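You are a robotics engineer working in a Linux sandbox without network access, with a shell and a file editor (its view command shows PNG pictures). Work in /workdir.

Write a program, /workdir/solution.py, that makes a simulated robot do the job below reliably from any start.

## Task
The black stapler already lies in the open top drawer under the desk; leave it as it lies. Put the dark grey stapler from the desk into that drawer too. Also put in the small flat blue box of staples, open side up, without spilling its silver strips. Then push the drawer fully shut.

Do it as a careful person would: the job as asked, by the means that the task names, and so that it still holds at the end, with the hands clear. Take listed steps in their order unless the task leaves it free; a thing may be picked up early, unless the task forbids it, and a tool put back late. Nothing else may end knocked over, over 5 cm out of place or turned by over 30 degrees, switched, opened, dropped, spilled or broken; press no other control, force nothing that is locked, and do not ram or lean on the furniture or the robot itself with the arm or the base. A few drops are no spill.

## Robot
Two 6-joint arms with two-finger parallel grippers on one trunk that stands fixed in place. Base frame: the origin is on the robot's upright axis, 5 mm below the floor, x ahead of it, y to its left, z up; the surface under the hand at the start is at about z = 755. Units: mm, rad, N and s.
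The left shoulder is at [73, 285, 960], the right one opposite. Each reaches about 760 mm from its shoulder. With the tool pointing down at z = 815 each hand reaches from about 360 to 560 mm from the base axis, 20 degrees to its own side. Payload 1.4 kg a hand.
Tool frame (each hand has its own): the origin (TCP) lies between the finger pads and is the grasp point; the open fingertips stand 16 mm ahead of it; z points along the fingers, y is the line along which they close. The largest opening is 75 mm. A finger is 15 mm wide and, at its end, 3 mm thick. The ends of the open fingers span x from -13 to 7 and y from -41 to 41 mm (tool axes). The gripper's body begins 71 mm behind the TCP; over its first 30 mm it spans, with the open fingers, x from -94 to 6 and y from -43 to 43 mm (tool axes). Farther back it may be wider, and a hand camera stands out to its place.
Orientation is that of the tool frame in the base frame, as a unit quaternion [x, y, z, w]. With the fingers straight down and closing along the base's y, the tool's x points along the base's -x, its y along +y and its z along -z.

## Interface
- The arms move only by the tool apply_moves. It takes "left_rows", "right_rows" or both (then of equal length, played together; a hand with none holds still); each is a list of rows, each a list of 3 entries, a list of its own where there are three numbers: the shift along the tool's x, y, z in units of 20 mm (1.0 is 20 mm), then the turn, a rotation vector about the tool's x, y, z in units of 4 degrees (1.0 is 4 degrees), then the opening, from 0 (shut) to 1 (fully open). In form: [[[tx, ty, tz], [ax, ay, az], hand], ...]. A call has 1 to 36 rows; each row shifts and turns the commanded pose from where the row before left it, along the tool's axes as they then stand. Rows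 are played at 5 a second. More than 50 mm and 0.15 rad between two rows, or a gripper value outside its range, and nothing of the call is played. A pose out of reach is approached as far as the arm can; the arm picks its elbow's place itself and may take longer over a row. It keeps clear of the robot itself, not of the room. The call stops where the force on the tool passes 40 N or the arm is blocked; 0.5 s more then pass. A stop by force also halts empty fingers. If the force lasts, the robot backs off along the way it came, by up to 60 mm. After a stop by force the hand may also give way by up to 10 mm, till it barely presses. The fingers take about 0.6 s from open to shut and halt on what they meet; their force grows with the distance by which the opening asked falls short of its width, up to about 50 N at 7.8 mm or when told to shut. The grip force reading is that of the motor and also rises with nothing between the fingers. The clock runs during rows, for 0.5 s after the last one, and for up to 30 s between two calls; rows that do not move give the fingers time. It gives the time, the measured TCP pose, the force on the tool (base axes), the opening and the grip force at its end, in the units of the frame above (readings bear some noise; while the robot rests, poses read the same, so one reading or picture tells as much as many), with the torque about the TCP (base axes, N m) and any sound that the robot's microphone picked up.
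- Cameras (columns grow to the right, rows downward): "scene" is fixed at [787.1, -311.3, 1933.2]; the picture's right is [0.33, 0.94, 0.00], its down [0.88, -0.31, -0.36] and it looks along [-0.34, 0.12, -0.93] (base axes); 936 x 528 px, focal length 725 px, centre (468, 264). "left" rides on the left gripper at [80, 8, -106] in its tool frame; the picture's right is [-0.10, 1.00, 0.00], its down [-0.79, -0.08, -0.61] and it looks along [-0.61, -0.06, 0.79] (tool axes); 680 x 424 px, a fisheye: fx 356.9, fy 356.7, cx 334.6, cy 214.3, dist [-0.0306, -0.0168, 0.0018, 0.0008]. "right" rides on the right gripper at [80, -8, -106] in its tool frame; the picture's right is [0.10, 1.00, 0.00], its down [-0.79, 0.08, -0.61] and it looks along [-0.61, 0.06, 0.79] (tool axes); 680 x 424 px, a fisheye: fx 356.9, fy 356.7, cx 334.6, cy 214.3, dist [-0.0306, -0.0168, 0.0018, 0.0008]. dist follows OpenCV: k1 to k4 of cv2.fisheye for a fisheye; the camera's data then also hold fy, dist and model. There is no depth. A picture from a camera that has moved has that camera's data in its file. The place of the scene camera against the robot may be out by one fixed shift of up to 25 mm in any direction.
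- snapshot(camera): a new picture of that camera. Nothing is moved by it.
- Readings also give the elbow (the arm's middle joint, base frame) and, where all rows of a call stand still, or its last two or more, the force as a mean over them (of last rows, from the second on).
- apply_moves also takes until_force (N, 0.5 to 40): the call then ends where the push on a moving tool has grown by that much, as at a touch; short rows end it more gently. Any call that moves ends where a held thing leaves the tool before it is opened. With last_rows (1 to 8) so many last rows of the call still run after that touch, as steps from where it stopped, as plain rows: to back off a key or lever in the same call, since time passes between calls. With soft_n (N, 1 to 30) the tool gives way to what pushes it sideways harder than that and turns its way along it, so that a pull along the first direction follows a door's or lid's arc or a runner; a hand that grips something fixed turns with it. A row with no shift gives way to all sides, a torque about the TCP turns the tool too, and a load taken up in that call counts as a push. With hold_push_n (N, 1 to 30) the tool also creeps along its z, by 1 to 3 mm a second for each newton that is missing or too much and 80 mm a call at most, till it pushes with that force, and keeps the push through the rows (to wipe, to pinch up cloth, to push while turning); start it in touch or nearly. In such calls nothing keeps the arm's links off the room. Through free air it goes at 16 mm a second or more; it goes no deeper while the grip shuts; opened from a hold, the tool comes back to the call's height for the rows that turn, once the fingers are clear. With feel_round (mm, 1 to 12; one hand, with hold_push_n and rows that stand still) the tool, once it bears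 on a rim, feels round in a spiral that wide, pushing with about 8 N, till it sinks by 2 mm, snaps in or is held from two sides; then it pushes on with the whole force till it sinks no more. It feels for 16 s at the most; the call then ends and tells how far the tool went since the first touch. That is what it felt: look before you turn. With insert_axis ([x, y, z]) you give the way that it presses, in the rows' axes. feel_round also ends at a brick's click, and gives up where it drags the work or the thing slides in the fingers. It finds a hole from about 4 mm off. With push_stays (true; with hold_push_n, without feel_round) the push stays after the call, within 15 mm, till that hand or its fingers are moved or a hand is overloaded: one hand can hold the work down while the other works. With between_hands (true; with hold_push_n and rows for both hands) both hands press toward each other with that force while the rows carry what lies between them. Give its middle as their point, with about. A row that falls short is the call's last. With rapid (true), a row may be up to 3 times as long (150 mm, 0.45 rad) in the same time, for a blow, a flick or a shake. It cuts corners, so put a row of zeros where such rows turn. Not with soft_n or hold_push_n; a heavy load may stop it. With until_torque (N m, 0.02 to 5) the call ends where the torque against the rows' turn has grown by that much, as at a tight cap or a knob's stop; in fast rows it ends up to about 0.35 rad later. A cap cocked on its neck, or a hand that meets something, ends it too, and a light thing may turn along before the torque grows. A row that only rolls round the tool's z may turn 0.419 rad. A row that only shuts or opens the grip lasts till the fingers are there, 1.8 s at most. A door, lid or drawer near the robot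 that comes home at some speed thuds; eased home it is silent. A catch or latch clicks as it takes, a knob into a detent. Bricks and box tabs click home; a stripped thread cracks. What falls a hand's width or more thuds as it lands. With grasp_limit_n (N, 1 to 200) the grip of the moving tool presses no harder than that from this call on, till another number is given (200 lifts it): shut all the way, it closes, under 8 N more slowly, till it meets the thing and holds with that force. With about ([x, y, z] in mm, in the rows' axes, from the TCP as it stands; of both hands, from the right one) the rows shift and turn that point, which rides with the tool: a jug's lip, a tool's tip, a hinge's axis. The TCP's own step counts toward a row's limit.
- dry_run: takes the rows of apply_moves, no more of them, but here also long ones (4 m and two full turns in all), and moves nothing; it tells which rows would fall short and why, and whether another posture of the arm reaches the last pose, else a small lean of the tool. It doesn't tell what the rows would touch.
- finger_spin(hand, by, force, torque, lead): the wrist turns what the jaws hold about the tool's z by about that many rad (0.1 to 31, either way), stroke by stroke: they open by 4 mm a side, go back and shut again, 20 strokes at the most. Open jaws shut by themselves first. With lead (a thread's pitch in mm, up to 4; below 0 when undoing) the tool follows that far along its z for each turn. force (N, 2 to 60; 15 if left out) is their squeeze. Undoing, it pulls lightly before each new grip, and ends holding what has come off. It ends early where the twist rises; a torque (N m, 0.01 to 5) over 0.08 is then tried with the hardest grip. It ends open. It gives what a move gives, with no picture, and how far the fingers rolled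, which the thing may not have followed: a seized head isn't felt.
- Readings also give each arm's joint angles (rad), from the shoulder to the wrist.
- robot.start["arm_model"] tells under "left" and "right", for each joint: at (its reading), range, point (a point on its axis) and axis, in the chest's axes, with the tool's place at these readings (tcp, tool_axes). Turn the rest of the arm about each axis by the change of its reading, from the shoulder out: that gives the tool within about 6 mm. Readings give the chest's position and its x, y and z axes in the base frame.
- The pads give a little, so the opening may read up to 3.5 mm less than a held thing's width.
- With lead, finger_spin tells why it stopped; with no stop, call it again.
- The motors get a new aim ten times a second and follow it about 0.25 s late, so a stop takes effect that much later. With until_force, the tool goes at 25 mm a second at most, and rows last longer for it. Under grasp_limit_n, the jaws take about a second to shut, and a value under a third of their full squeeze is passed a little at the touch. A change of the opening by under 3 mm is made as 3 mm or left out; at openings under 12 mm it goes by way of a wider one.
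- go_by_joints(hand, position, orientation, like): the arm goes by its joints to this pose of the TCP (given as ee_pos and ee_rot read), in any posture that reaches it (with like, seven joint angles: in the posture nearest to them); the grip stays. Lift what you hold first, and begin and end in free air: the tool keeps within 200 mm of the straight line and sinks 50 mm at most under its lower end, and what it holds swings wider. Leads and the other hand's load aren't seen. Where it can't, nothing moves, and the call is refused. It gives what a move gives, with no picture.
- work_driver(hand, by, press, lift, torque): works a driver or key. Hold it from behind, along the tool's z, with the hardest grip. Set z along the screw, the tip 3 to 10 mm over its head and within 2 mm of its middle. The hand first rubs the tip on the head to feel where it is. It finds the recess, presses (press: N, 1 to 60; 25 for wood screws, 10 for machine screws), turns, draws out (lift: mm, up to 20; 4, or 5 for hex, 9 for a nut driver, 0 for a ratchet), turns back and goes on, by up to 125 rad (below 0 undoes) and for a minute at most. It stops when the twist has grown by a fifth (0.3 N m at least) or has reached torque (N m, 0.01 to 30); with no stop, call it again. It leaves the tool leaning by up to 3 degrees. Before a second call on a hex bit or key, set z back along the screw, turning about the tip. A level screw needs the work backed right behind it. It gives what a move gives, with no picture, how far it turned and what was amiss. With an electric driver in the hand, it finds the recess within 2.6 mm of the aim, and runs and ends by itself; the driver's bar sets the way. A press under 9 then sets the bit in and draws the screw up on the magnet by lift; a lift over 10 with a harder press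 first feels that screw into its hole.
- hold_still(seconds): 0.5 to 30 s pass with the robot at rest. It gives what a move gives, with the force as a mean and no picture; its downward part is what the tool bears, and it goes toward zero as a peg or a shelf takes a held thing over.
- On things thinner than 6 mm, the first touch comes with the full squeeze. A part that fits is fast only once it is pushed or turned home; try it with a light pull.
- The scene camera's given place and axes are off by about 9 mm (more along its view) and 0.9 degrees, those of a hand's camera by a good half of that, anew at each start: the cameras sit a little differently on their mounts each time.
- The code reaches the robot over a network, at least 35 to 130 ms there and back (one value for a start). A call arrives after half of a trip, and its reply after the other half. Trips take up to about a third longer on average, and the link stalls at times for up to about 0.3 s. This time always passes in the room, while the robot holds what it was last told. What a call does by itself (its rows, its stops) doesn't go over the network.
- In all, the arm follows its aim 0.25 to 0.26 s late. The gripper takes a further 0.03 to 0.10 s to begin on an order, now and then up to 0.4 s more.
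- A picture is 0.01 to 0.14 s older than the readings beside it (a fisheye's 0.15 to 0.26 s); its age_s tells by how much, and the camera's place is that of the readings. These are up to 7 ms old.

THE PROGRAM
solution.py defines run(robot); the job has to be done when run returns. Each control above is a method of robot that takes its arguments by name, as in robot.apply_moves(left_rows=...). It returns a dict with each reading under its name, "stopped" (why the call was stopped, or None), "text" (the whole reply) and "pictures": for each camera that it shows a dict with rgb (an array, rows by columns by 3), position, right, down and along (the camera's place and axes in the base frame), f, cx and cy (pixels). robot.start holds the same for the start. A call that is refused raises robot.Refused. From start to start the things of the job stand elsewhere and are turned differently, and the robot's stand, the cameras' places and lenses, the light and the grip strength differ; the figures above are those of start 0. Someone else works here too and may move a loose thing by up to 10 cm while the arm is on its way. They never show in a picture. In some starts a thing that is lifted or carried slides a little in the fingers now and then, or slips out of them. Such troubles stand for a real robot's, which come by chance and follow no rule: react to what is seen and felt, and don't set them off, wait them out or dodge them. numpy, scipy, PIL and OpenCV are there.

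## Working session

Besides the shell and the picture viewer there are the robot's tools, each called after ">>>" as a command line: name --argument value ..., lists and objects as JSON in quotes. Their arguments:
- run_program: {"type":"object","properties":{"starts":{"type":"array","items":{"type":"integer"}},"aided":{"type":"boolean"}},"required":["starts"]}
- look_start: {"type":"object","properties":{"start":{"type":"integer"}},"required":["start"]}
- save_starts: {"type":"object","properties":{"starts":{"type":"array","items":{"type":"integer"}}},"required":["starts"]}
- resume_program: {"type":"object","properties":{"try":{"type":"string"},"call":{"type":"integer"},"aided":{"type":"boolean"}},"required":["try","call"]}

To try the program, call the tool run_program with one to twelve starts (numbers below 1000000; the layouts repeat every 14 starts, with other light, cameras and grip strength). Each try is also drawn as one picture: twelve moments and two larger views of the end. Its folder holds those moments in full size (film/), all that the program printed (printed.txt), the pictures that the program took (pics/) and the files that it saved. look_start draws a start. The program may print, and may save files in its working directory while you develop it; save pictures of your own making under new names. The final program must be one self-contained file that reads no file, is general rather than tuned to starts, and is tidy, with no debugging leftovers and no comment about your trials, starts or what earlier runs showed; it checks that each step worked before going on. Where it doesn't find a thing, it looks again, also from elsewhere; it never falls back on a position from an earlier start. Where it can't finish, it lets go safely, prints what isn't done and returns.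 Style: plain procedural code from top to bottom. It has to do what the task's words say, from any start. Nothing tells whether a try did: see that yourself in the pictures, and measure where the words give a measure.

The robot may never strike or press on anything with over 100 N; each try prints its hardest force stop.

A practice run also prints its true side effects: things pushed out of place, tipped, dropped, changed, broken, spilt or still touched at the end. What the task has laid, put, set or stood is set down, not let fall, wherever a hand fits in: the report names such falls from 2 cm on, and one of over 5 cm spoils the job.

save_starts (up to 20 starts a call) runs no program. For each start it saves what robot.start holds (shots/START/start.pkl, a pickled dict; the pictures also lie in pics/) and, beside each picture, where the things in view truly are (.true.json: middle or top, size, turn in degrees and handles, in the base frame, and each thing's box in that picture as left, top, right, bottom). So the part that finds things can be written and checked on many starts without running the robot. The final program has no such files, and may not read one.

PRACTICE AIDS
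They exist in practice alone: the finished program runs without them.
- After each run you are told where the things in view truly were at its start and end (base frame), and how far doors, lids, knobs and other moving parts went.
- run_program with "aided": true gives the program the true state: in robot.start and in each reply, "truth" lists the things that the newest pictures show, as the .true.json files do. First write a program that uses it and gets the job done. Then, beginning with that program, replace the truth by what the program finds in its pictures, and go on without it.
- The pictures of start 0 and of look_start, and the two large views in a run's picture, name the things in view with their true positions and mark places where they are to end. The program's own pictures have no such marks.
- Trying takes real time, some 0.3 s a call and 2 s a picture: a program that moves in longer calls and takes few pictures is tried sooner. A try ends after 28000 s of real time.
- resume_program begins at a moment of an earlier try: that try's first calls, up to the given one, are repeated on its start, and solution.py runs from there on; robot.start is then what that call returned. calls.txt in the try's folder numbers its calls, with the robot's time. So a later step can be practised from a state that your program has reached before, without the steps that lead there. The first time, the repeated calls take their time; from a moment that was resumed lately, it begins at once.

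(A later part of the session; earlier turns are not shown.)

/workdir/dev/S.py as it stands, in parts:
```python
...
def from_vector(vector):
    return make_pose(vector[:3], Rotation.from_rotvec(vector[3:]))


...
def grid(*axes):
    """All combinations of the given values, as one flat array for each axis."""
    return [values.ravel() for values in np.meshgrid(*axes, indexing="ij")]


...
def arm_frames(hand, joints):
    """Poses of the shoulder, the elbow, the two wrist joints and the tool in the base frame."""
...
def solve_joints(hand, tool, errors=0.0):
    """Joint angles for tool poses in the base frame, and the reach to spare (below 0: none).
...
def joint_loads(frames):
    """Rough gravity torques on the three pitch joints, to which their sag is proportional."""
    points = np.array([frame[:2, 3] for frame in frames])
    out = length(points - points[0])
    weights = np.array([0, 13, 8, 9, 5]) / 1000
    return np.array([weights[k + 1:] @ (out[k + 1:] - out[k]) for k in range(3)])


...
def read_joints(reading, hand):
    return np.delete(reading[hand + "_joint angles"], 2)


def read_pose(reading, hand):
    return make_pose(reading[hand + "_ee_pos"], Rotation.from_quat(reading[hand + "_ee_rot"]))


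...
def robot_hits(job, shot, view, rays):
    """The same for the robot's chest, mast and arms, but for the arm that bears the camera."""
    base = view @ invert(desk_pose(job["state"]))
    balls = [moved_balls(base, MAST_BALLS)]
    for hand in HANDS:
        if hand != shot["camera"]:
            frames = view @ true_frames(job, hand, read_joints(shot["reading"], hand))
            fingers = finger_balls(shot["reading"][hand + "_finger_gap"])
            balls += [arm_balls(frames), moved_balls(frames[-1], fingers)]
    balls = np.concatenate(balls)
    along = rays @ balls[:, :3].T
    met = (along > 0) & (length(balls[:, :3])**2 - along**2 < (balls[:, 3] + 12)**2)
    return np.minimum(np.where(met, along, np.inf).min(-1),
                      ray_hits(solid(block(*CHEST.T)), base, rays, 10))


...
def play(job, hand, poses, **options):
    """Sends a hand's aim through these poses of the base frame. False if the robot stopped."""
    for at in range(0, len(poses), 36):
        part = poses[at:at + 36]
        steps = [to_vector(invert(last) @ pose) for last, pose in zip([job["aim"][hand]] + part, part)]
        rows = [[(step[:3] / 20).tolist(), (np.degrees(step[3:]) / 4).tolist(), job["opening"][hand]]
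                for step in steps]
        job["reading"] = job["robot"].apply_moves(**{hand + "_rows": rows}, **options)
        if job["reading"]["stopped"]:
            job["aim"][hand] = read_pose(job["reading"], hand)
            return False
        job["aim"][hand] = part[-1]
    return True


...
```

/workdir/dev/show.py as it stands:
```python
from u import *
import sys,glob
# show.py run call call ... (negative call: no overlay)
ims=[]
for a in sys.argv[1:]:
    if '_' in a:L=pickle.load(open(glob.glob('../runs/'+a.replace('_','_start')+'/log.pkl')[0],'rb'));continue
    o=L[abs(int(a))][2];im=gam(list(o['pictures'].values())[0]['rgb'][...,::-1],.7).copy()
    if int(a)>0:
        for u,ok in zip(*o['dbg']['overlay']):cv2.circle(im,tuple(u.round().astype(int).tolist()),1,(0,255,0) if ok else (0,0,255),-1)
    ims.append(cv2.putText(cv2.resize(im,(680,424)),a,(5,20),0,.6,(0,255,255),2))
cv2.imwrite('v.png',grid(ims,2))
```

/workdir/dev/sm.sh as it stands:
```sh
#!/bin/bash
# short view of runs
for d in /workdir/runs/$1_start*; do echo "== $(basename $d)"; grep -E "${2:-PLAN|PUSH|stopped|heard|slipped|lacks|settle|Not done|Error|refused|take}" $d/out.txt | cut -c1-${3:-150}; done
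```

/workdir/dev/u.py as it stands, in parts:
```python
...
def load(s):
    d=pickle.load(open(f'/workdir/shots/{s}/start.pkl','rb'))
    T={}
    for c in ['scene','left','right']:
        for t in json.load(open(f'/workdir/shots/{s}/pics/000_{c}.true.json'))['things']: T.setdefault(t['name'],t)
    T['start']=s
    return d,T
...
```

```bash
cd /workdir/dev; ./sm.sh 009 "PLAN|stopped|slipped|lacks|settle|Error|refused|thud" 135; for s in 4 13 6; do echo; grep -A14 -m1 "take" ../runs/009_start$s/out.txt | cut -c1-150; done
```

```text
== 009_start0
5 PLAN stapler False ('right', 20, [0.0, 0.0, 34.0, 180.0, 0.0, 0.0], [-57.6, -68.9, 34.0, -0.0, 0.0, 0.0])
32 PLAN box False ('right', 3, [0.0, 0.0, 16.0, -0.0, 12.0, 0.0], [-57.6, 30.1, 16.0, 90.0, 12.0, 0.0])
== 009_start1
6 PLAN stapler False ('right', 32, [24.0, -0.0, 34.0, 180.0, 0.0, 0.0], [-81.6, -68.9, 34.0, -0.0, 0.0, 0.0])
31 PLAN box False ('right', 5, [0.0, 0.0, 16.0, -0.0, 18.0, 0.0], [-57.6, 19.1, 16.0, 90.0, 18.0, 0.0])
== 009_start12
5 PLAN stapler False None
5 PLAN stapler True ('right', 87, [0.0, 0.0, 21.0, -0.0, 0.0, 0.0], [-240.0, -234.0, 301.0, -30.0, 0.0, 0.0])
33 PLAN stapler False ('left', 295, [0.0, 0.0, 21.0, 180.0, -12.0, 0.0], [-2.6, 96.1, 21.0, -150.0, -12.0, 0.0])
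33 PLAN stapler True ('left', 66, [-24.0, 0.0, 21.0, 180.0, -12.0, 0.0], [7.2, 100.9, 21.0, -165.0, -12.0, 0.0])
48 PLAN stapler False ('left', 298, [0.0, 0.0, 21.0, 180.0, -12.0, 0.0], [-2.6, 96.1, 21.0, -150.0, -12.0, 0.0])
48 PLAN stapler True ('left', 67, [-24.0, 0.0, 21.0, 180.0, -12.0, 0.0], [7.2, 100.9, 21.0, -165.0, -12.0, 0.0])
61 PLAN stapler False ('left', 297, [0.0, 0.0, 21.0, 180.0, -12.0, 0.0], [-2.6, 96.1, 21.0, -150.0, -12.0, 0.0])
61 PLAN stapler True ('left', 67, [-24.0, 0.0, 21.0, 180.0, -12.0, 0.0], [7.2, 100.9, 21.0, -165.0, -12.0, 0.0])
75 PLAN stapler False ('left', 296, [0.0, 0.0, 21.0, 180.0, -12.0, 0.0], [-2.6, 96.1, 21.0, -150.0, -12.0, 0.0])
75 PLAN stapler True ('left', 67, [-24.0, 0.0, 21.0, 180.0, -12.0, 0.0], [7.2, 100.9, 21.0, -165.0, -12.0, 0.0])
102 PLAN box False ('right', 104, [0.0, 0.0, 16.0, -0.0, 30.0, 0.0], [-90.6, -68.9, 16.0, -0.0, 30.0, 0.0])
102 PLAN box True ('right', 40, [0.0, 0.0, 16.0, -0.0, 24.0, 0.0], [-240.0, -234.0, 296.0, -90.0, 24.0, 0.0])
130 PLAN box False ('left', 11, [0.0, 0.0, 16.0, -0.0, 24.0, 0.0], [-57.6, -2.9, 16.0, -75.0, 24.0, 0.0])
== 009_start13
5 PLAN stapler False ('right', 22, [0.0, -0.8, 34.1, 180.0, 6.0, 12.0], [-57.6, -46.9, 34.0, -0.0, 6.0, 0.0])
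  [call 28] heard thud
35 PLAN box False ('right', 2, [0.0, 0.0, 16.0, -0.0, 12.0, 0.0], [-57.6, 52.1, 16.0, 75.0, 12.0, 0.0])
== 009_start2
6 PLAN stapler True ('right', 9, [24.0, 0.0, 21.0, -0.0, 6.0, 0.0], [-62.4, -4.1, 21.0, -75.0, 6.0, 0.0])
11 PLAN stapler False ('right', 17, [24.0, -0.0, 21.0, 180.0, 0.0, 0.0], [-81.6, -57.9, 21.0, -0.0, 0.0, 0.0])
36 PLAN box False ('right', 4, [0.0, 0.0, 16.0, -0.0, 18.0, 0.0], [-57.6, 41.1, 16.0, 90.0, 18.0, 0.0])
== 009_start4
5 PLAN stapler False ('left', 33, [24.0, -0.8, 34.1, 180.0, 24.0, 12.0], [-81.6, 63.1, 34.0, -0.0, 24.0, 0.0])
  [call 24 stopped] stopped in row 36 (left hand): the held thing left the tool; the commanded pose is now the measured one
  [call 24] heard thud
The stapler slipped out of the fingers.
== 009_start5
7 PLAN stapler False ('right', 31, [0.0, -0.8, 34.1, 180.0, 6.0, 12.0], [-57.6, -57.9, 34.0, -0.0, 6.0, 0.0])
14 PLAN stapler False ('right', 33, [-24.0, -0.8, 34.1, -0.0, 18.0, -12.0], [-81.6, 74.1, 34.0, -0.0, 18.0, 0.0])
40 PLAN box False ('right', 3, [0.0, 0.0, 16.0, -0.0, 0.0, 0.0], [-79.6, -57.9, 16.0, -0.0, 0.0, 0.0])
== 009_start6
5 PLAN stapler False ('left', 37, [-24.0, 0.0, 34.0, -0.0, 30.0, 0.0], [-81.6, 63.1, 34.0, -0.0, 30.0, 0.0])
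5 PLAN stapler True ('left', 37, [-24.0, 0.0, 34.0, -0.0, 30.0, 0.0], [-81.6, 63.1, 34.0, -0.0, 30.0, 0.0])
22 PLAN stapler False ('left', 35, [-24.0, 0.0, 34.0, -0.0, 30.0, 0.0], [-81.6, 63.1, 34.0, -0.0, 30.0, 0.0])
38 PLAN stapler False ('left', 35, [-24.0, 0.0, 34.0, -0.0, 30.0, 0.0], [-81.6, 63.1, 34.0, -0.0, 30.0, 0.0])
68 PLAN box False ('right', 9, [-15.0, 0.0, 16.0, -0.0, 12.0, 0.0], [-94.6, -57.9, 16.0, -0.0, 12.0, 0.0])

22 take left [-220.7, -256.8, 312.2, -100.6, 23.7, 11.7] err [-1.5, -0.1, -4.1, -0.4, -0.5, 0.4] gap 40.5 F [1.0, -4.0, 2.0]
  [call 24 stopped] stopped in row 36 (left hand): the held thing left the tool; the commanded pose is now the measured one
  [call 24] heard thud
24 travel left [-81.6, 63.1, 161.8, -0.0, 24.0, -0.0] err [-13.6, 20.7, -27.7, 8.0, -0.4, -0.1] gap 0.0 F [1.5, -1.6, 0.7]
The stapler slipped out of the fingers.
25 look scene q 0.87 slid -0.2 []
     TRUE grey stapler [5.0, 84.0, 18.0, -89.0, 91.0]
     TRUE black stapler [75.0, -22.0, 14.0, -91.0, 0.0]
25  search stapler scene [([-269.0, -381.0, 280.0], '0.44 0.99'), ([-239.0, -380.0, 280.0], '0.42 1.00')]
26 look right q 0.87 slid -0.3 []
26  search stapler right [([-101.0, -147.0, 280.0], '0.47 0.46'), ([-104.0, -147.0, 280.0], '0.44 0.47')]
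27 look left q 0.67 slid -0.3 []
     TRUE staple box [-87.0, -269.0, 286.0, -180.0, 0.0]
27  search stapler left []
28 travel left [-181.5, 409.0, 489.9, 24.7, 5.7, 0.0] err [-0.1, -0.8, -0.2, 0.1, -0.4, -0.4] gap 0.0 F [-5.7, -3.2, -3.1]

14 take right [-208.8, -382.3, 314.3, 69.1, 6.1, 11.9] err [-0.0, -0.4, 0.6, 0.2, 0.2, -0.3] gap 39.5 F [-0.8, 1.7, 2.1]
17 travel right [-57.6, -46.9, 161.8, -0.0, 6.0, 0.0] err [3.4, 4.8, 0.2, -0.2, 0.3, -0.0] gap 39.9 F [-2.9, -2.5, 0.9]
18 look right q 0.69 slid 0.5 [('stapler', [2.5, 1.8, -0.3, -1.6, 1.8, 0.7], '0.34 0.92')]
     TRUE grey stapler [-55.0, -58.0, 131.0, -179.0, 13.0]
     TRUE staple box [-88.0, -266.0, 287.0, 180.0, 0.0]
     TRUE black stapler [74.0, -18.0, 16.0, -91.0, 0.0]
20 look right q 0.68 slid 0.6 [('stapler', [-0.3, 1.9, 2.7, -1.8, 5.6, 1.0], '0.48 0.92')]
     TRUE grey stapler [-55.0, -51.0, 131.0, 180.0, 13.0]
22 look right q 0.85 slid 0.6 [('stapler', [1.8, 2.0, -0.4, -1.9, 2.3, 0.5], '0.36 0.91')]
     TRUE grey stapler [-57.0, -52.0, 78.0, -179.0, 14.0]
  [call 26] heard click
  [call 28] heard thud
31 touch_down right [-57.6, -46.9, 34.0, -0.0, 6.0, 0.0] err [0.5, 1.7, 1.5, -1.1, 2.4, 1.4] gap 39.0 F [4.7, 1.0, 5.8]
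35 look right q 0.82 slid 0.6 [('stapler', [-0.6, 2.7, -0.0, -0.0, 0.0, 1.3], '0.79 1.19')]
     TRUE grey stapler [-56.0, -49.0, 16.0, -179.0, 0.0]

15 take left [-262.4, -270.2, 313.0, -85.6, 29.6, -0.2] err [-6.2, -0.2, -19.1, 0.1, -2.0, -0.3] gap 66.0 F [-0.3, 0.1, 1.3]
18 look scene q 0.99 slid 1.1 []
18  search stapler scene [([232.0, -239.0, 280.0], '0.40 1.06'), ([232.0, -239.0, 280.0], '0.31 1.15')]
19 look right q 0.95 slid 1.0 []
     TRUE staple box [-85.0, -259.0, 286.0, -180.0, 0.0]
19  search stapler right [([-256.0, -287.0, 280.0], '0.50 0.63'), ([-106.0, -230.0, 280.0], '0.36 0.64')]
20 look left q 0.20 slid 1.0 []
20  search stapler left [([-253.0, -320.0, 280.0], '0.56 0.83'), ([-252.0, -310.0, 280.0], '0.52 0.80')]
21 travel left [-215.7, 418.5, 492.1, 24.7, 5.7, 0.0] err [1.3, -0.5, 10.3, 0.1, -0.4, -0.2] gap 66.0 F [-2.9, -2.7, -1.9]
22 look scene q 1.00 slid 1.0 []
22  search stapler scene [([-260.0, -294.0, 280.0], '0.75 1.92'), ([-261.0, -290.0, 280.0], '0.68 1.90')]
22 PLAN stapler False ('left', 35, [-24.0, 0.0, 34.0, -0.0, 30.0, 0.0], [-81.6, 63.1, 34.0, -0.0, 30.0, 0.0])
23 travel left [-261.9, -269.7, 404.0, -85.7, 30.0, 0.0] err [3.0, -2.0, 4.2, -0.7, -0.5, -0.1] gap 66.0 F [-6.6, 14.4, -2.5]
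24 look left q 0.20 slid 1.0 [('stapler', [2.5, 1.7, -0.0, -0.0, -0.0, 0.2], '0.96 0.84')]
26 look left q 0.15 slid 1.0 [('stapler', [2.6, 2.6, -0.0, -0.0, -0.0, 0.2], '1.00 0.85')]
```

```bash
cd /workdir/dev; python3 - <<'E'
import pickle,glob
for f in sorted(glob.glob('../runs/009*/log.pkl')):
    L=pickle.load(open(f,'rb'));base=set(L[0][2])|{'stopped','text','dbg','heard','truth'}
    for i,(n,k,o) in enumerate(L):
        ex={k:v for k,v in o.items() if k not in base and 'allow' not in k}
        if ex:print(f[8:19],i,str(ex)[:260])
E
sed -n '/^33 PLAN stapler True/,/^61 PLAN/p' ../runs/009_start12/out.txt | grep -v search | cut -c1-170; head -22 ../runs/009_start2/out.txt | cut -c1-150;  grep -n TRUE ../runs/009_start5/out.txt | head -5
```

```text
009_start0/ 1 {'taken': ''}
009_start0/ 2 {'taken': ''}
009_start0/ 3 {'taken': ''}
009_start0/ 4 {'taken': ''}
009_start0/ 5 {'taken': ''}
009_start0/ 8 {'taken': ''}
009_start0/ 10 {'taken': ''}
009_start0/ 12 {'taken': ''}
009_start0/ 14 {'left_mean force': [-2.25, -2.5, -1.37], 'right_mean force': [-0.15, -0.16, 1.83]}
009_start0/ 17 {'taken': ''}
009_start0/ 19 {'taken': ''}
009_start0/ 21 {'taken': ''}
009_start0/ 29 {'left_mean force': [-2.24, -2.24, -1.2], 'right_mean force': [0.24, 0.16, -0.08]}
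009_start0/ 32 {'taken': ''}
009_start0/ 34 {'taken': ''}
009_start0/ 37 {'taken': ''}
009_start0/ 39 {'taken': ''}
009_start0/ 46 {'left_mean force': [-2.35, -2.28, -1.32], 'right_mean force': [0.28, -0.7, 3.26]}
009_start0/ 49 {'taken': ''}
009_start0/ 50 {'taken': ''}
009_start0/ 52 {'taken': ''}
009_start0/ 58 {'left_mean force': [-2.38, -2.31, -1.34], 'right_mean force': [0.21, -0.08, 0.07]}
009_start0/ 61 {'taken': ''}
009_start0/ 63 {'left_mean force': [-2.12, -1.83, -1.24], 'right_mean force': [-0.2, 0.5, -2.12]}
009_start0/ 65 {'taken': ''}
009_start0/ 74 {'taken': ''}
009_start0/ 75 {'taken': ''}
009_start0/ 77 {'left_mean force': [-2.36, -1.98, -1.45], 'right_mean force': [0.36, 0.25, -2.06]}
009_start0/ 79 {'taken': ''}
009_start0/ 84 {'taken': ''}
009_start0/ 85 {'taken': ''}
009_start1/ 1 {'taken': ''}
009_start1/ 2 {'taken': ''}
009_start1/ 3 {'taken': ''}
009_start1/ 4 {'taken': ''}
009_start1/ 5 {'taken': ''}
009_start1/ 6 {'taken': ''}
009_start1/ 9 {'taken': ''}
009_start1/ 11 {'taken': ''}
009_start1/ 13 {'taken': ''}
009_start1/ 15 {'left_mean force': [-2.48, -2.33, -1.32], 'right_mean force': [-1.24, -0.23, 1.49]}
009_start1/ 18 {'taken': ''}
009_start1/ 20 {'taken': ''}
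009_start1/ 22 {'taken': ''}
009_start1/ 28 {'left_mean force': [-2.33, -2.48, -1.16], 'right_mean force': [4.6, 1.82, -4.14]}
009_start1/ 31 {'taken': ''}
009_start1/ 33 {'taken': ''}
009_start1/ 36 {'taken': ''}
009_start1/ 38 {'taken': ''}
009_start1/ 44 {'left_mean force': [-2.34, -2.42, -1.51], 'right_mean force': [0.05, -0.67, 0.79]}
009_start1/ 47 {'taken': ''}
009_start1/ 48 {'taken': ''}
009_start1/ 50 {'taken': ''}
009_start1/ 57 {'left_mean force': [-2.42, -2.49, -1.91], 'right_mean force': [0.14, -0.38, 0.71]}
009_start1/ 60 {'taken': ''}
009_start1/ 62 {'left_mean force': [-2.02, -1.81, -1.09], 'right_mean force': [0.4, 0.78, -2.12]}
009_start1/ 64 {'taken': ''}
009_start1/ 73 {'taken': ''}
009_start1/ 74 {'taken': ''}
009_start1/ 76 {'left_mean force': [-2.16, -2.26, -1.76], 'right_mean force': [0.33, 0.5, -1.87]}
009_start1/ 78 {'taken': ''}
009_start1/ 83 {'taken': ''}
009_start1/ 84 {'taken': ''}
009_start12 1 {'taken': ''}
009_start12 2 {'taken': ''}
009_start12 3 {'taken': ''}
009_start12 4 {'taken': ''}
009_start12 5 {'taken': ''}
009_start12 8 {'taken': ''}
009_start12 10 {'taken': ''}
009_start12 12 {'taken': ''}
009_start12 15 {'left_mean force': [-2.13, -2.6, -0.81], 'right_mean force': [-1.29, -0.1, 1.26]}
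009_start12 18 {'taken': ''}
009_start12 22 {'taken': ''}
009_start12 30 {'left_mean force': [-2.14, -2.34, -0.78], 'right_mean force': [-3.29, -1.11, -0.27]}
009_start12 33 {'taken': ''}
009_start12 37 {'taken': ''}
009_start12 40 {'taken': ''}
009_start12 42 {'taken': ''}
009_start12 45 {'left_mean force': [-0.47, 0.05, 1.3], 'right_mean force': [-0.18, 1.08, -2.14]}
009_start12 46 {'left hand out of reach, approached as far as the arm can': 'row 15 (row 15: joint 4 at its end (1 is at the shoulder); short by 8.0 mm and 0.0 rad)'}
009_start12 47 {'taken': ''}
009_start12 48 {'taken': ''}
009_start12 50 {'taken': ''}
009_start12 52 {'taken': ''}
009_start12 56 {'taken': ''}
009_start12 58 {'left_mean force': [-0.16, -0.13, 1.91], 'right_mean force': [-0.34, 0.74, -2.08]}
009_start12 59 {'left hand out of reach, approached as far as the arm can': 'row 15 (row 15: joint 4 at its end (1 is at the shoulder); short by 6.0 mm and 0.0 rad)'}
009_start12 60 {'taken': ''}
009_start12 61 {'taken': ''}
009_start12 63 {'taken': ''}
009_start12 66 {'taken': ''}
009_start12 70 {'taken': ''}
009_start12 72 {'left_mean force': [0.76, -0.35, 1.93], 'right_mean force': [-0.67, 0.86, -1.99]}
009_start12 74 {'taken': ''}
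009_start12 75 {'taken': ''}
009_start12 77 {'taken': ''}
009_start12 78 {'taken': ''}
009_start12 81 {'taken': ''}
009_start12 84 {'left_mean force': [-1.1, 0.91, 0.83], 'right_mean force': [-0.32, 0.83, -1.95]}
009_start12 87 {'taken': ''}
009_start12 90 {'taken': ''}
009_start12 93 {'taken': ''}
009_start12 99 {'left_mean force': [1.16, -0.15, -2.23], 'right_mean force': [-0.19, 1.11, -1.83]}
009_start12 102 {'taken': ''}
009_start12 105 {'taken': ''}
009_start12 107 {'taken': ''}
009_start12 109 {'taken': ''}
009_start12 115 {'left_mean force': [0.59, -0.43, -2.18], 'right_mean force': [-1.4, -0.62, 1.5]}
009_start12 118 {'taken': ''}
009_start12 119 {'taken': ''}
009_start12 127 {'left_mean force': [0.49, -0.26, -2.14], 'right_mean force': [0.98, 0.88, 2.08]}
009_start12 130 {'taken': ''}
009_start12 133 {'taken': ''}
009_start12 135 {'taken': ''}
009_start12 138 {'taken': ''}
009_start12 145 {'left_mean force': [-0.19, -0.65, 2.44], 'right_mean force': [-2.36, 2.18, -1.52]}
009_start12 148 {'taken': ''}
009_start12 151 {'taken': ''}
009_start12 154 {'taken': ''}
009_start12 161 {'left_mean force': [1.62, -0.17, -0.74], 'right_mean force': [-2.44, 2.07, -1.4]}
009_start12 164 {'taken': ''}
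009_start12 165 {'left_mean force': [0.7, -0.25, -2.79], 'right_mean force': [-2.22, 2.0, -1.61]}
009_start12 167 {'taken': ''}
009_start12 177 {'taken': ''}
009_start12 178 {'taken': ''}
009_start13 1 {'taken': ''}
009_start13 2 {'taken': ''}
009_start13 3 {'taken': ''}
009_start13 4 {'taken': ''}
009_start13 5 {'taken': ''}
009_start13 8 {'taken': ''}
009_start13 10 {'taken': ''}
009_start13 12 {'taken': ''}
009_start13 14 {'left_mean force': [-2.02, -2.16, -1.02], 'right_mean force': [-0.12, 1.29, 2.27]}
009_start13 18 {'taken': ''}
009_start13 20 {'taken': ''}
009_start13 22 {'taken': ''}
009_start13 32 {'left_mean force': [-1.9, -2.18, -1.03], 'right_mean force': [0.09, -0.65, 3.66]}
009_start13 35 {'taken': ''}
009_start13 37 {'taken': ''}
009_start13 40 {'taken': ''}
009_start13 42 {'taken': ''}
009_start13 48 {'left_mean force': [-1.88, -1.98, -1.11], 'right_mean force': [1.05, -0.28, 0.09]}
009_start13 51 {'taken': ''}
009_start13 52 {'taken': ''}
009_start13 54 {'taken': ''}
009_start13 61 {'left_mean force': [-1.92, -1.93, -1.09], 'right_mean force': [4.75, 3.69, -0.92]}
009_start13 64 {'taken': ''}
009_start13 66 {'left_mean force': [-1.25, -1.3, -1.08], 'right_mean force': [-1.89, 2.28, -1.59]}
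009_start13 68 {'taken': ''}
009_start13 78 {'taken': ''}
009_start13 79 {'taken': ''}
009_start2/ 1 {'taken': ''}
009_start2/ 2 {'taken': ''}
009_start2/ 3 {'taken': ''}
009_start2/ 4 {'taken': ''}
009_start2/ 5 {'taken': ''}
009_start2/ 6 {'taken': ''}
009_start2/ 9 {'taken': ''}
009_start2/ 11 {'taken': ''}
009_start2/ 13 {'taken': ''}
009_start2/ 15 {'taken': ''}
009_start2/ 17 {'taken': ''}
009_start2/ 20 {'left_mean force': [-2.48, -2.35, -1.61], 'right_mean force': [0.46, -0.79, 1.17]}
009_start2/ 23 {'taken': ''}
009_start2/ 24 {'taken': ''}
009_start2/ 26 {'taken': ''}
009_start2/ 33 {'left_mean force': [-2.35, -2.44, -1.42], 'right_mean force': [1.23, 0.49, -1.16]}
009_start2/ 36 {'taken': ''}
009_start2/ 38 {'taken': ''}
009_start2/ 41 {'taken': ''}
009_start2/ 43 {'taken': ''}
009_start2/ 48 {'left_mean force': [-2.3, -2.45, -1.71], 'right_mean force': [2.38, -0.17, 0.13]}
009_start2/ 51 {'taken': ''}
009_start2/ 52 {'taken': ''}
009_start2/ 54 {'taken': ''}
009_start2/ 61 {'left_mean force': [-2.37, -2.64, -1.42], 'right_mean force': [0.19, 0.05, 0.25]}
009_start2/ 64 {'taken': ''}
009_start2/ 66 {'left_mean force': [-1.5, -1.25, -0.91], 'right_mean force': [-2.26, 1.47, -1.66]}
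009_start2/ 68 {'taken': ''}
009_start2/ 78 {'taken': ''}
009_start2/ 79 {'taken': ''}
009_start4/ 1 {'taken': ''}
009_start4/ 2 {'taken': ''}
009_start4/ 3 {'taken': ''}
009_start4/ 4 {'taken': ''}
009_start4/ 5 {'taken': ''}
009_start4/ 8 {'taken': ''}
009_start4/ 10 {'taken': ''}
009_start4/ 15 {'taken': ''}
009_start4/ 22 {'left_mean force': [-0.64, 0.38, 1.61], 'right_mean force': [-1.31, 1.44, -0.42]}
009_start4/ 24 {'stopped in row 36 (left hand)': 'the held thing left the tool; the commanded pose is now the measured one'}
009_start4/ 25 {'taken': ''}
009_start4/ 26 {'taken': ''}
009_start4/ 27 {'taken': ''}
009_start4/ 29 {'taken': ''}
009_start4/ 31 {'taken': ''}
009_start4/ 32 {'taken': ''}
009_start4/ 34 {'taken': ''}
009_start4/ 35 {'taken': ''}
009_start4/ 37 {'taken': ''}
009_start4/ 38 {'taken': ''}
009_start4/ 40 {'taken': ''}
009_start4/ 41 {'taken': ''}
009_start4/ 43 {'taken': ''}
009_start4/ 44 {'taken': ''}
009_start5/ 1 {'taken': ''}
009_start5/ 2 {'taken': ''}
009_start5/ 3 {'taken': ''}
009_start5/ 4 {'taken': ''}
009_start5/ 5 {'taken': ''}
009_start5/ 6 {'taken': ''}
009_start5/ 7 {'taken': ''}
009_start5/ 10 {'taken': ''}
009_start5/ 12 {'taken': ''}
009_start5/ 14 {'taken': ''}
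009_start5/ 16 {'taken': ''}
009_start5/ 18 {'taken': ''}
009_start5/ 20 {'taken': ''}
009_start5/ 23 {'left_mean force': [-2.08, -1.94, -1.32], 'right_mean force': [-0.64, 0.21, 1.41]}
009_start5/ 27 {'taken': ''}
009_start5/ 29 {'taken': ''}
009_start5/ 32 {'taken': ''}
009_start5/ 37 {'left_mean force': [-2.18, -2.07, -0.85], 'right_mean force': [4.83, 6.24, -5.77]}
009_start5/ 40 {'taken': ''}
009_start5/ 42 {'taken': ''}
009_start5/ 45 {'taken': ''}
009_start5/ 47 {'taken': ''}
009_start5/ 53 {'left_mean force': [-2.32, -2.21, -1.11], 'right_mean force': [-0.87, -0.1, 0.37]}
009_start5/ 56 {'taken': ''}
009_start5/ 57 {'taken': ''}
009_start5/ 59 {'taken': ''}
009_start5/ 65 {'left_mean force': [-2.22, -2.09, -1.35], 'right_mean force': [2.04, 0.76, -1.02]}
009_start5/ 68 {'taken': ''}
009_start5/ 70 {'left_mean force': [-2.11, -1.73, -1.29], 'right_mean force': [0.31, 0.61, -2.01]}
009_start5/ 72 {'taken': ''}
009_start5/ 82 {'taken': ''}
009_start5/ 83 {'taken': ''}
009_start6/ 1 {'taken': ''}
009_start6/ 2 {'taken': ''}
009_start6/ 3 {'taken': ''}
009_start6/ 4 {'taken': ''}
009_start6/ 5 {'taken': ''}
009_start6/ 8 {'taken': ''}
009_start6/ 10 {'taken': ''}
009_start6/ 13 {'taken': ''}
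009_start6/ 16 {'left_mean force': [-0.47, 0.57, 1.73], 'right_mean force': [-1.16, 1.11, -0.42]}
009_start6/ 17 {'left hand out of reach, approached as far as the arm can': 'row 13 (row 13: the arm is stretched; short by 9.0 mm and 0.0 rad)'}
009_start6/ 18 {'taken': ''}
009_start6/ 19 {'taken': ''}
009_start6/ 20 {'taken': ''}
009_start6/ 22 {'taken': ''}
009_start6/ 24 {'taken': ''}
009_start6/ 26 {'taken': ''}
009_start6/ 30 {'taken': ''}
009_start6/ 32 {'left_mean force': [0.01, 0.09, 1.95], 'right_mean force': [-1.05, 1.43, -0.45]}
009_start6/ 33 {'left hand out of reach, approached as far as the arm can': 'row 13 (row 13: the arm is stretched; short by 9.0 mm and 0.0 rad)'}
009_start6/ 34 {'taken': ''}
009_start6/ 35 {'taken': ''}
009_start6/ 36 {'taken': ''}
009_start6/ 38 {'taken': ''}
009_start6/ 40 {'taken': ''}
009_start6/ 42 {'taken': ''}
009_start6/ 45 {'taken': ''}
009_start6/ 47 {'left_mean force': [0.35, -0.87, 0.86], 'right_mean force': [-1.2, 1.32, -0.44]}
009_start6/ 51 {'taken': ''}
009_start6/ 54 {'taken': ''}
009_start6/ 57 {'taken': ''}
009_start6/ 65 {'left_mean force': [0.31, -0.33, 1.78], 'right_mean force': [-1.48, 1.17, -0.63]}
009_start6/ 68 {'taken': ''}
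009_start6/ 71 {'taken': ''}
009_start6/ 73 {'taken': ''}
009_start6/ 76 {'taken': ''}
009_start6/ 82 {'left_mean force': [-2.06, -2.68, -1.61], 'right_mean force': [-0.39, -0.67, 2.36]}
009_start6/ 85 {'taken': ''}
009_start6/ 88 {'taken': ''}
009_start6/ 90 {'taken': ''}
009_start6/ 97 {'left_mean force': [-2.17, -2.6, -1.53], 'right_mean force': [-1.06, -0.66, 2.59]}
009_start6/ 100 {'taken': ''}
009_start6/ 102 {'left_mean force': [-0.65, -1.07, -0.72], 'right_mean force': [-0.32, 1.32, -1.77]}
009_start6/ 104 {'taken': ''}
009_start6/ 114 {'taken': ''}
009_start6/ 115 {'taken': ''}
33 PLAN stapler True ('left', 66, [-24.0, 0.0, 21.0, 180.0, -12.0, 0.0], [7.2, 100.9, 21.0, -165.0, -12.0, 0.0])
34 travel right [-539.7, -386.1, 488.0, -68.4, 5.7, 0.0] err [1.9, -0.5, 2.7, 0.1, 0.4, 0.1] gap 65.7 F [0.1, 1.1, -3.0]
36 travel left [-260.8, -222.0, 404.0, 150.0, -12.0, 0.0] err [2.1, -0.3, -3.6, -0.7, -0.1, -0.9] gap 66.0 F [-2.1, 3.9, 1.2]
37 look left q 0.99 slid -0.3 [('stapler', [3.5, 2.3, -0.0, 0.0, -0.0, -0.3], '0.97 1.33')]
40 look left q 0.98 slid -0.2 [('stapler', [3.4, 2.3, -0.0, -0.0, -0.0, -0.1], '0.98 1.17')]
42 look left q 0.99 slid -0.2 [('stapler', [3.2, 2.3, -0.0, 0.0, -0.0, -0.2], '1.00 1.13')]
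44 take left [-256.4, -221.1, 300.9, 149.9, -12.0, -0.1] err [1.6, -4.4, -15.0, -0.6, 0.5, -1.7] gap 66.0 F [-1.1, 0.0, 1.5]
47 look scene q 0.95 slid -0.3 []
48 look right q 0.35 slid -0.3 []
48 PLAN stapler False ('left', 298, [0.0, 0.0, 21.0, 180.0, -12.0, 0.0], [-2.6, 96.1, 21.0, -150.0, -12.0, 0.0])
48 PLAN stapler True ('left', 67, [-24.0, 0.0, 21.0, 180.0, -12.0, 0.0], [7.2, 100.9, 21.0, -165.0, -12.0, 0.0])
49 travel left [-257.0, -226.9, 404.0, 149.0, -12.0, 0.0] err [-2.3, 1.5, 3.2, 0.1, 0.8, -0.5] gap 66.0 F [-5.1, 8.2, -2.1]
50 look left q 0.99 slid -0.3 [('stapler', [-2.3, 5.0, -0.0, 0.0, -0.0, 0.8], '1.00 1.27')]
52 look left q 0.98 slid -0.3 [('stapler', [-2.6, 4.9, 0.0, -0.0, -0.0, 0.8], '0.98 1.17')]
56 look left q 0.98 slid -0.3 [('stapler', [-3.6, 4.4, 0.0, 0.0, -0.0, 0.7], '1.00 1.09')]
57 take left [-258.4, -221.5, 301.6, 149.7, -12.0, 0.1] err [2.4, -5.0, -18.5, -0.1, 0.6, -1.9] gap 66.0 F [-0.4, 0.1, 2.6]
60 look scene q 0.96 slid -0.4 []
61 look right q 0.35 slid -0.4 []
61 PLAN stapler False ('left', 297, [0.0, 0.0, 21.0, 180.0, -12.0, 0.0], [-2.6, 96.1, 21.0, -150.0, -12.0, 0.0])
1 look right q 0.91 slid -1.0 []
     TRUE grey stapler [-207.0, -259.0, 296.0, 125.0, 0.0]
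     TRUE staple box [-86.0, -271.0, 287.0, -180.0, 0.0]
2 look left q 0.85 slid -0.7 []
3 look scene q 0.88 slid -0.7 []
3  search stapler scene [([-90.0, -300.0, 280.0], '0.93 0.60'), ([-114.0, -253.0, 280.0], '0.71 0.68')]
4 look scene q 0.89 slid -0.8 []
4  search box scene [([-88.0, -266.0, 280.0], '1.00 0.55'), ([-88.0, -266.0, 280.0], '1.00 0.58')]
5 look right q 0.92 slid -0.8 []
5  search box right [([-89.0, -266.0, 280.0], '1.00 0.99'), ([-55.0, -133.0, 280.0], '0.46 0.72')]
6 look scene q 0.88 slid -0.8 []
6  search black stapler scene [([75.0, -14.0, -0.0], '0.63 1.93'), ([74.0, -18.0, 0.0], '0.60 1.94')]
6 PLAN stapler True ('right', 9, [24.0, 0.0, 21.0, -0.0, 6.0, 0.0], [-62.4, -4.1, 21.0, -75.0, 6.0, 0.0])
7 travel left [-167.3, 465.4, 488.3, 25.0, 5.7, 0.0] err [1.4, 1.0, 1.0, 0.1, -0.1, -0.4] gap 75.0 F [-3.2, -2.7, -1.5]
8 travel right [-90.5, -324.5, 404.0, -92.0, 6.0, -0.0] err [2.5, 3.6, -2.2, -0.5, 0.4, 0.0] gap 66.0 F [-6.5, 2.3, -1.3]
9 look right q 0.75 slid -0.8 [('stapler', [-3.4, -14.3, 0.0, -0.0, 0.0, -2.8], '0.31 0.94')]
9  search stapler right [([-204.0, -254.0, 280.0], '0.53 0.55'), ([-202.0, -257.0, 280.0], '0.50 0.56')]
11 look scene q 0.89 slid -0.8 []
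11  search stapler scene [([-209.0, -255.0, 280.0], '0.92 1.13'), ([-208.0, -254.0, 280.0], '0.63 1.19')]
11 PLAN stapler False ('right', 17, [24.0, -0.0, 21.0, 180.0, 0.0, 0.0], [-81.6, -57.9, 21.0, -0.0, 0.0, 0.0])
12 travel right [-222.2, -235.1, 404.0, -55.8, 0.0, -0.0] err [-0.7, 0.8, -0.0, 0.3, -0.1, 0.5] gap 66.0 F [3.2, -0.1, 1.6]
13 look right q 0.82 slid -0.8 [('stapler', [0.5, -1.7, -0.0, -0.0, -0.0, 1.7], '0.92 1.39')]
2:     TRUE grey stapler [-252.0, -371.0, 296.0, -99.0, 0.0]
3:     TRUE staple box [-89.0, -265.0, 287.0, 180.0, 0.0]
32:     TRUE grey stapler [-52.0, 69.0, 147.0, -2.0, 10.0]
33:     TRUE staple box [-91.0, -268.0, 287.0, 179.0, 0.0]
34:     TRUE black stapler [73.0, -22.0, 16.0, -92.0, 0.0]
```

```bash
cd /workdir/dev; python3 - <<'E'
import pickle,glob
for f in sorted(glob.glob('../runs/009*/out.txt')):
    print(f[8:19],[l.split()[0] for l in open(f) if ' look ' in l and "[('" in l])
E
python3 show.py 009_13 18 35 009_4 -25 -27
```

```text
009_start0/ ['8', '10', '12', '17', '19', '21', '32', '34', '37', '39', '49', '50', '52', '61']
009_start1/ ['9', '11', '13', '18', '20', '22', '31', '33', '36', '38', '47', '48', '50', '60']
009_start12 ['8', '10', '12', '18', '22', '33', '37', '40', '42', '50', '52', '56', '63', '66', '70', '77', '78', '81', '87', '90', '93', '102', '105', '107', '109', '118', '119', '130', '133', '135', '138', '148', '151', '154', '164']
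009_start13 ['8', '10', '12', '18', '20', '22', '35', '37', '40', '42', '51', '52', '54', '64']
009_start2/ ['9', '13', '15', '17', '23', '24', '26', '36', '38', '41', '43', '51', '52', '54', '64']
009_start4/ ['8', '10', '15']
009_start5/ ['10', '12', '16', '18', '20', '27', '29', '32', '40', '42', '45', '47', '56', '57', '59', '68']
009_start6/ ['8', '10', '13', '24', '26', '30', '40', '42', '45', '51', '54', '57', '68', '71', '73', '76', '85', '88', '90', '100']
```

View /workdir/dev/v.png

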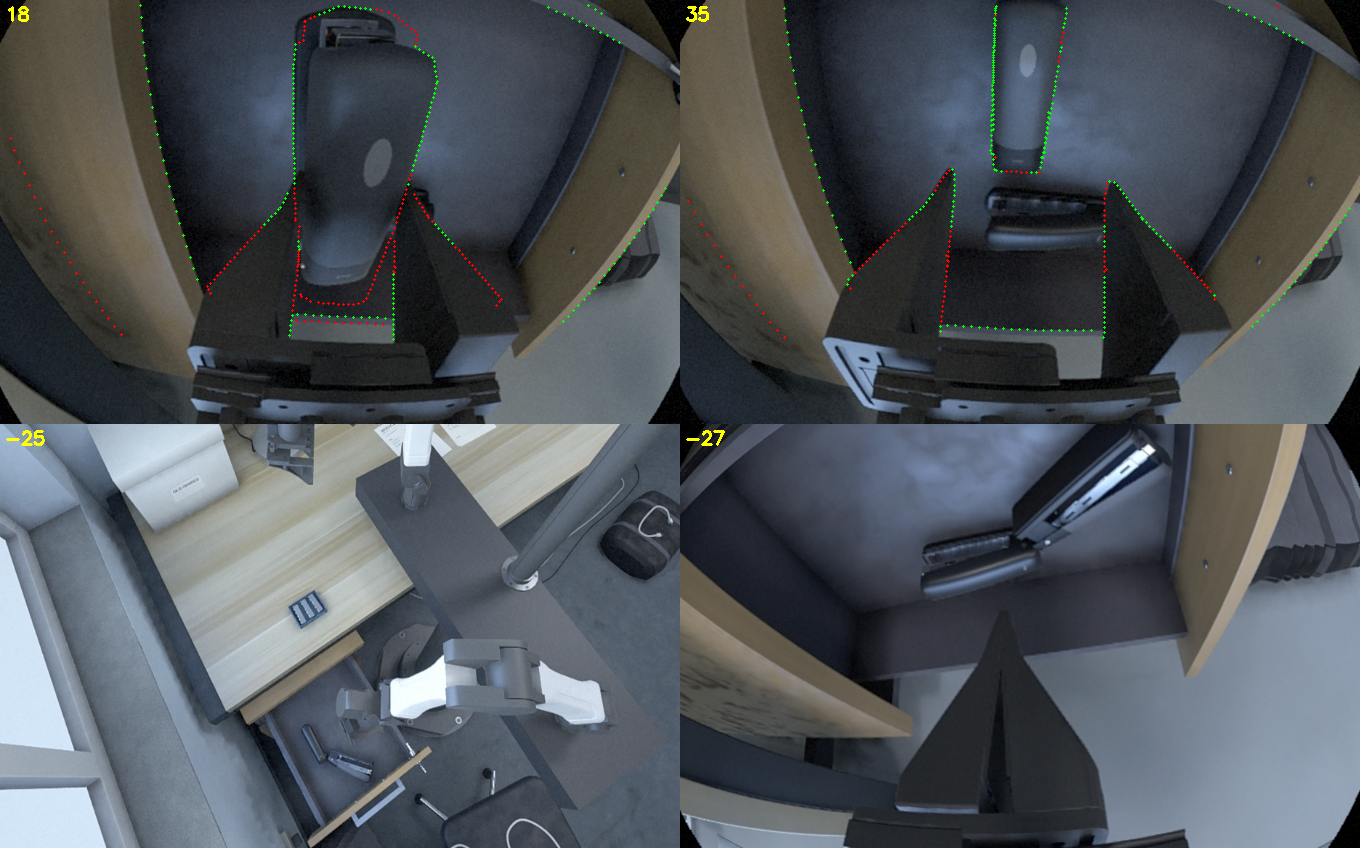

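```bash
cd /workdir/dev
cat > t_lag.py <<'E'
from u import *
import S,glob,sys
import matplotlib;matplotlib.use('Agg');import matplotlib.pyplot as P
fig,A=P.subplots(2,6,figsize=(17,7))
for f in sorted(glob.glob(f'../runs/{sys.argv[1]}*/log.pkl')):
    L=pickle.load(open(f,'rb'));rd=L[0][2];aim={h:S.read_pose(rd,h) for h in S.HANDS};R=[]
    for n,k,o in L[1:]:
        if n!='apply_moves':continue
        h='left' if 'left_rows' in k else 'right'
        for r in k[h+'_rows']:aim[h]=aim[h]@S.from_vector(np.r_[np.array(r[0])*20,np.radians(r[1])*4])
        q=S.read_joints(o,h)
        if o['stopped'] or any('reach' in x for x in o):aim[h]=S.read_pose(o,h)
        elif o[h+'_finger_gap']>5 and h=='right':R.append((np.degrees(q-S.read_joints(rd,h)),np.degrees(S.solve_joints(h,aim[h])[0]-q),np.full(6,S.joint_loads(S.arm_frames(h,q))[0])))
        rd=o
    R=np.array(R)
    for j in range(6):
        A[0,j].plot(np.arcsinh(R[:,0,j]*3),R[:,1,j],'.',ms=4);m=abs(R[:,0,j])>.4;A[1,j].plot((R[:,2,j]*np.sign(R[:,0,j]))[m],R[m,1,j],'.',ms=4);A[0,j].set_ylim(-2,2);A[1,j].set_ylim(-2,2)
P.tight_layout();P.savefig('v.png',dpi=80)
E
python3 t_lag.py 009
```

```text
Traceback (most recent call last):
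  File "/workdir/dev/t_lag.py", line 3, in <module>
    import matplotlib;matplotlib.use('Agg');import matplotlib.pyplot as P
    ^^^^^^^^^^^^^^^^^
ModuleNotFoundError: No module named 'matplotlib'
```

View /workdir/dev/v.png

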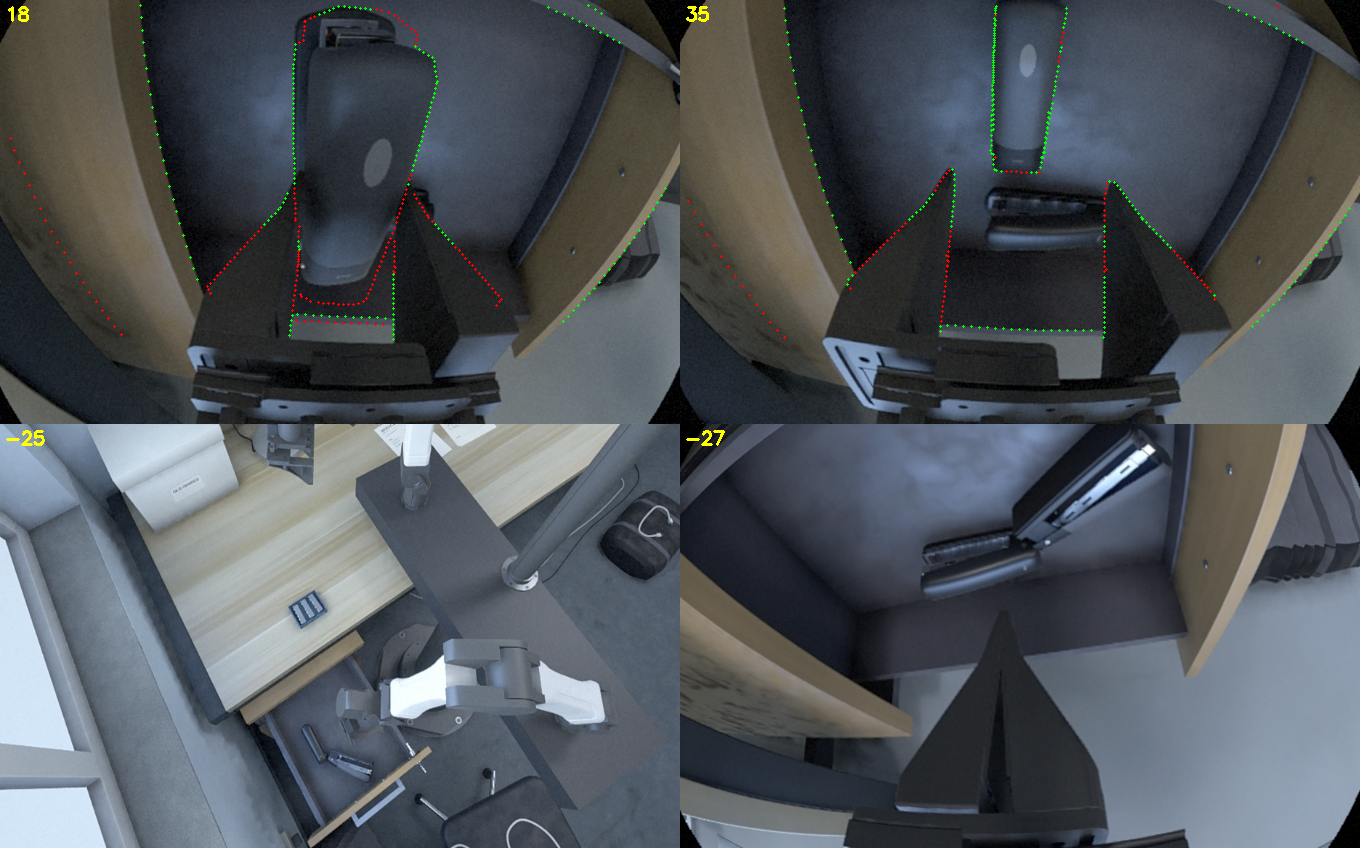

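```bash
cd /workdir/dev; python3 - <<'E'
s=open('t_lag.py').read()
s=s.replace("import matplotlib;matplotlib.use('Agg');import matplotlib.pyplot as P\nfig,A=P.subplots(2,6,figsize=(17,7))","A=np.full((2,6,320,220,3),255,np.uint8);A[:,:,::40]=220;A[:,:,160]=A[:,:,:,110]=120;A[:,:,0]=A[:,:,:,0]=0")
a=s.index("    for j in range(6):")
s=s[:a]+'''    c=np.random.randint(0,220,3).tolist()
    for j in range(6):
        for d,l,w in R[:,:,j]:
            cv2.circle(A[0,j],(int(110+18*np.arcsinh(d*3)),int(160-80*l)),2,c,-1)
            if abs(d)>.4:cv2.circle(A[1,j],(int(110+6*w*np.sign(d)),int(160-80*l)),2,c,-1)
cv2.imwrite('v.png',grid(A.reshape(12,320,220,3),6))
'''
open('t_lag.py','w').write(s)
E
python3 t_lag.py 009
```

```text
(no output)
```

View /workdir/dev/v.png

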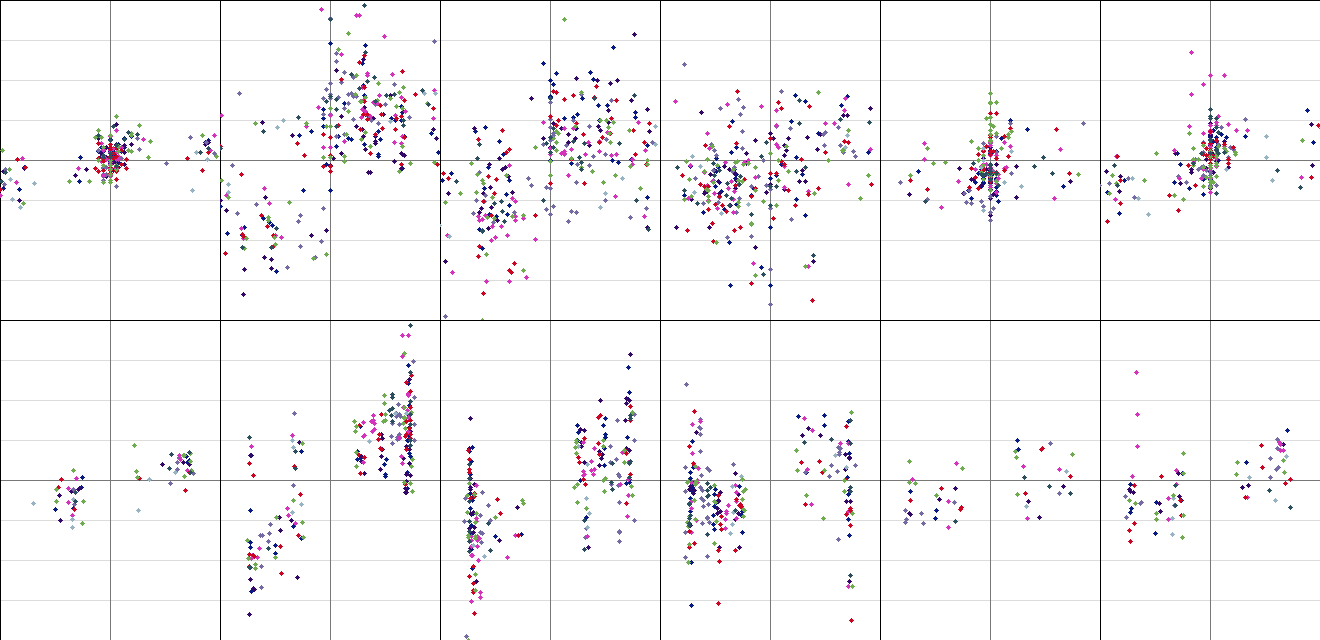

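```bash
cd /workdir/dev; grep -h "look.*\[('box'" ../runs/009_start{0,1,2,5,6,13}/out.txt | awk 'NR%7==0 || NR%7==4' | cut -c1-120; python3 show.py 009_0 -39 -49 -61 009_6 -100
```

```text
49 look right q 0.67 slid 0.3 [('box', [3.7, 0.8, -4.2, 0.3, -3.3, 0.3], '0.89 0.98')]
61 look right q 0.62 slid 0.5 [('box', [-3.3, 8.7, -0.0, 0.0, 0.0, -0.7], '0.59 0.74')]
47 look right q 0.69 slid 0.4 [('box', [5.5, 0.7, -3.3, 0.5, -2.7, 0.1], '0.86 0.95')]
60 look right q 0.66 slid 0.8 [('box', [-0.8, 5.5, -0.0, 0.0, 0.0, -0.5], '0.84 0.70')]
51 look right q 0.66 slid -1.0 [('box', [4.6, 0.8, -2.8, 0.3, -3.0, 0.3], '0.83 0.99')]
64 look right q 0.68 slid -0.8 [('box', [-0.4, 5.1, -0.1, 0.0, -0.0, -0.2], '0.92 0.66')]
56 look right q 0.78 slid -0.5 [('box', [1.2, -0.2, 0.2, -0.1, -0.3, -0.0], '0.85 0.89')]
68 look right q 0.88 slid -0.7 [('box', [0.3, -3.8, 0.0, 0.0, -0.0, 1.9], '0.60 0.99')]
85 look right q 0.66 slid 0.8 [('box', [0.5, -0.2, -1.8, -0.7, 1.9, -0.9], '0.66 0.94')]
100 look right q 0.67 slid 0.7 [('box', [1.6, -2.0, 0.0, -0.0, 0.0, 2.9], '1.00 0.70')]
51 look right q 0.69 slid 0.0 [('box', [3.8, 1.7, -4.4, -0.1, -4.1, -0.2], '0.83 0.97')]
64 look right q 0.62 slid -0.1 [('box', [0.9, 0.7, -0.1, -0.0, 0.0, -1.4], '0.96 0.91')]
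```

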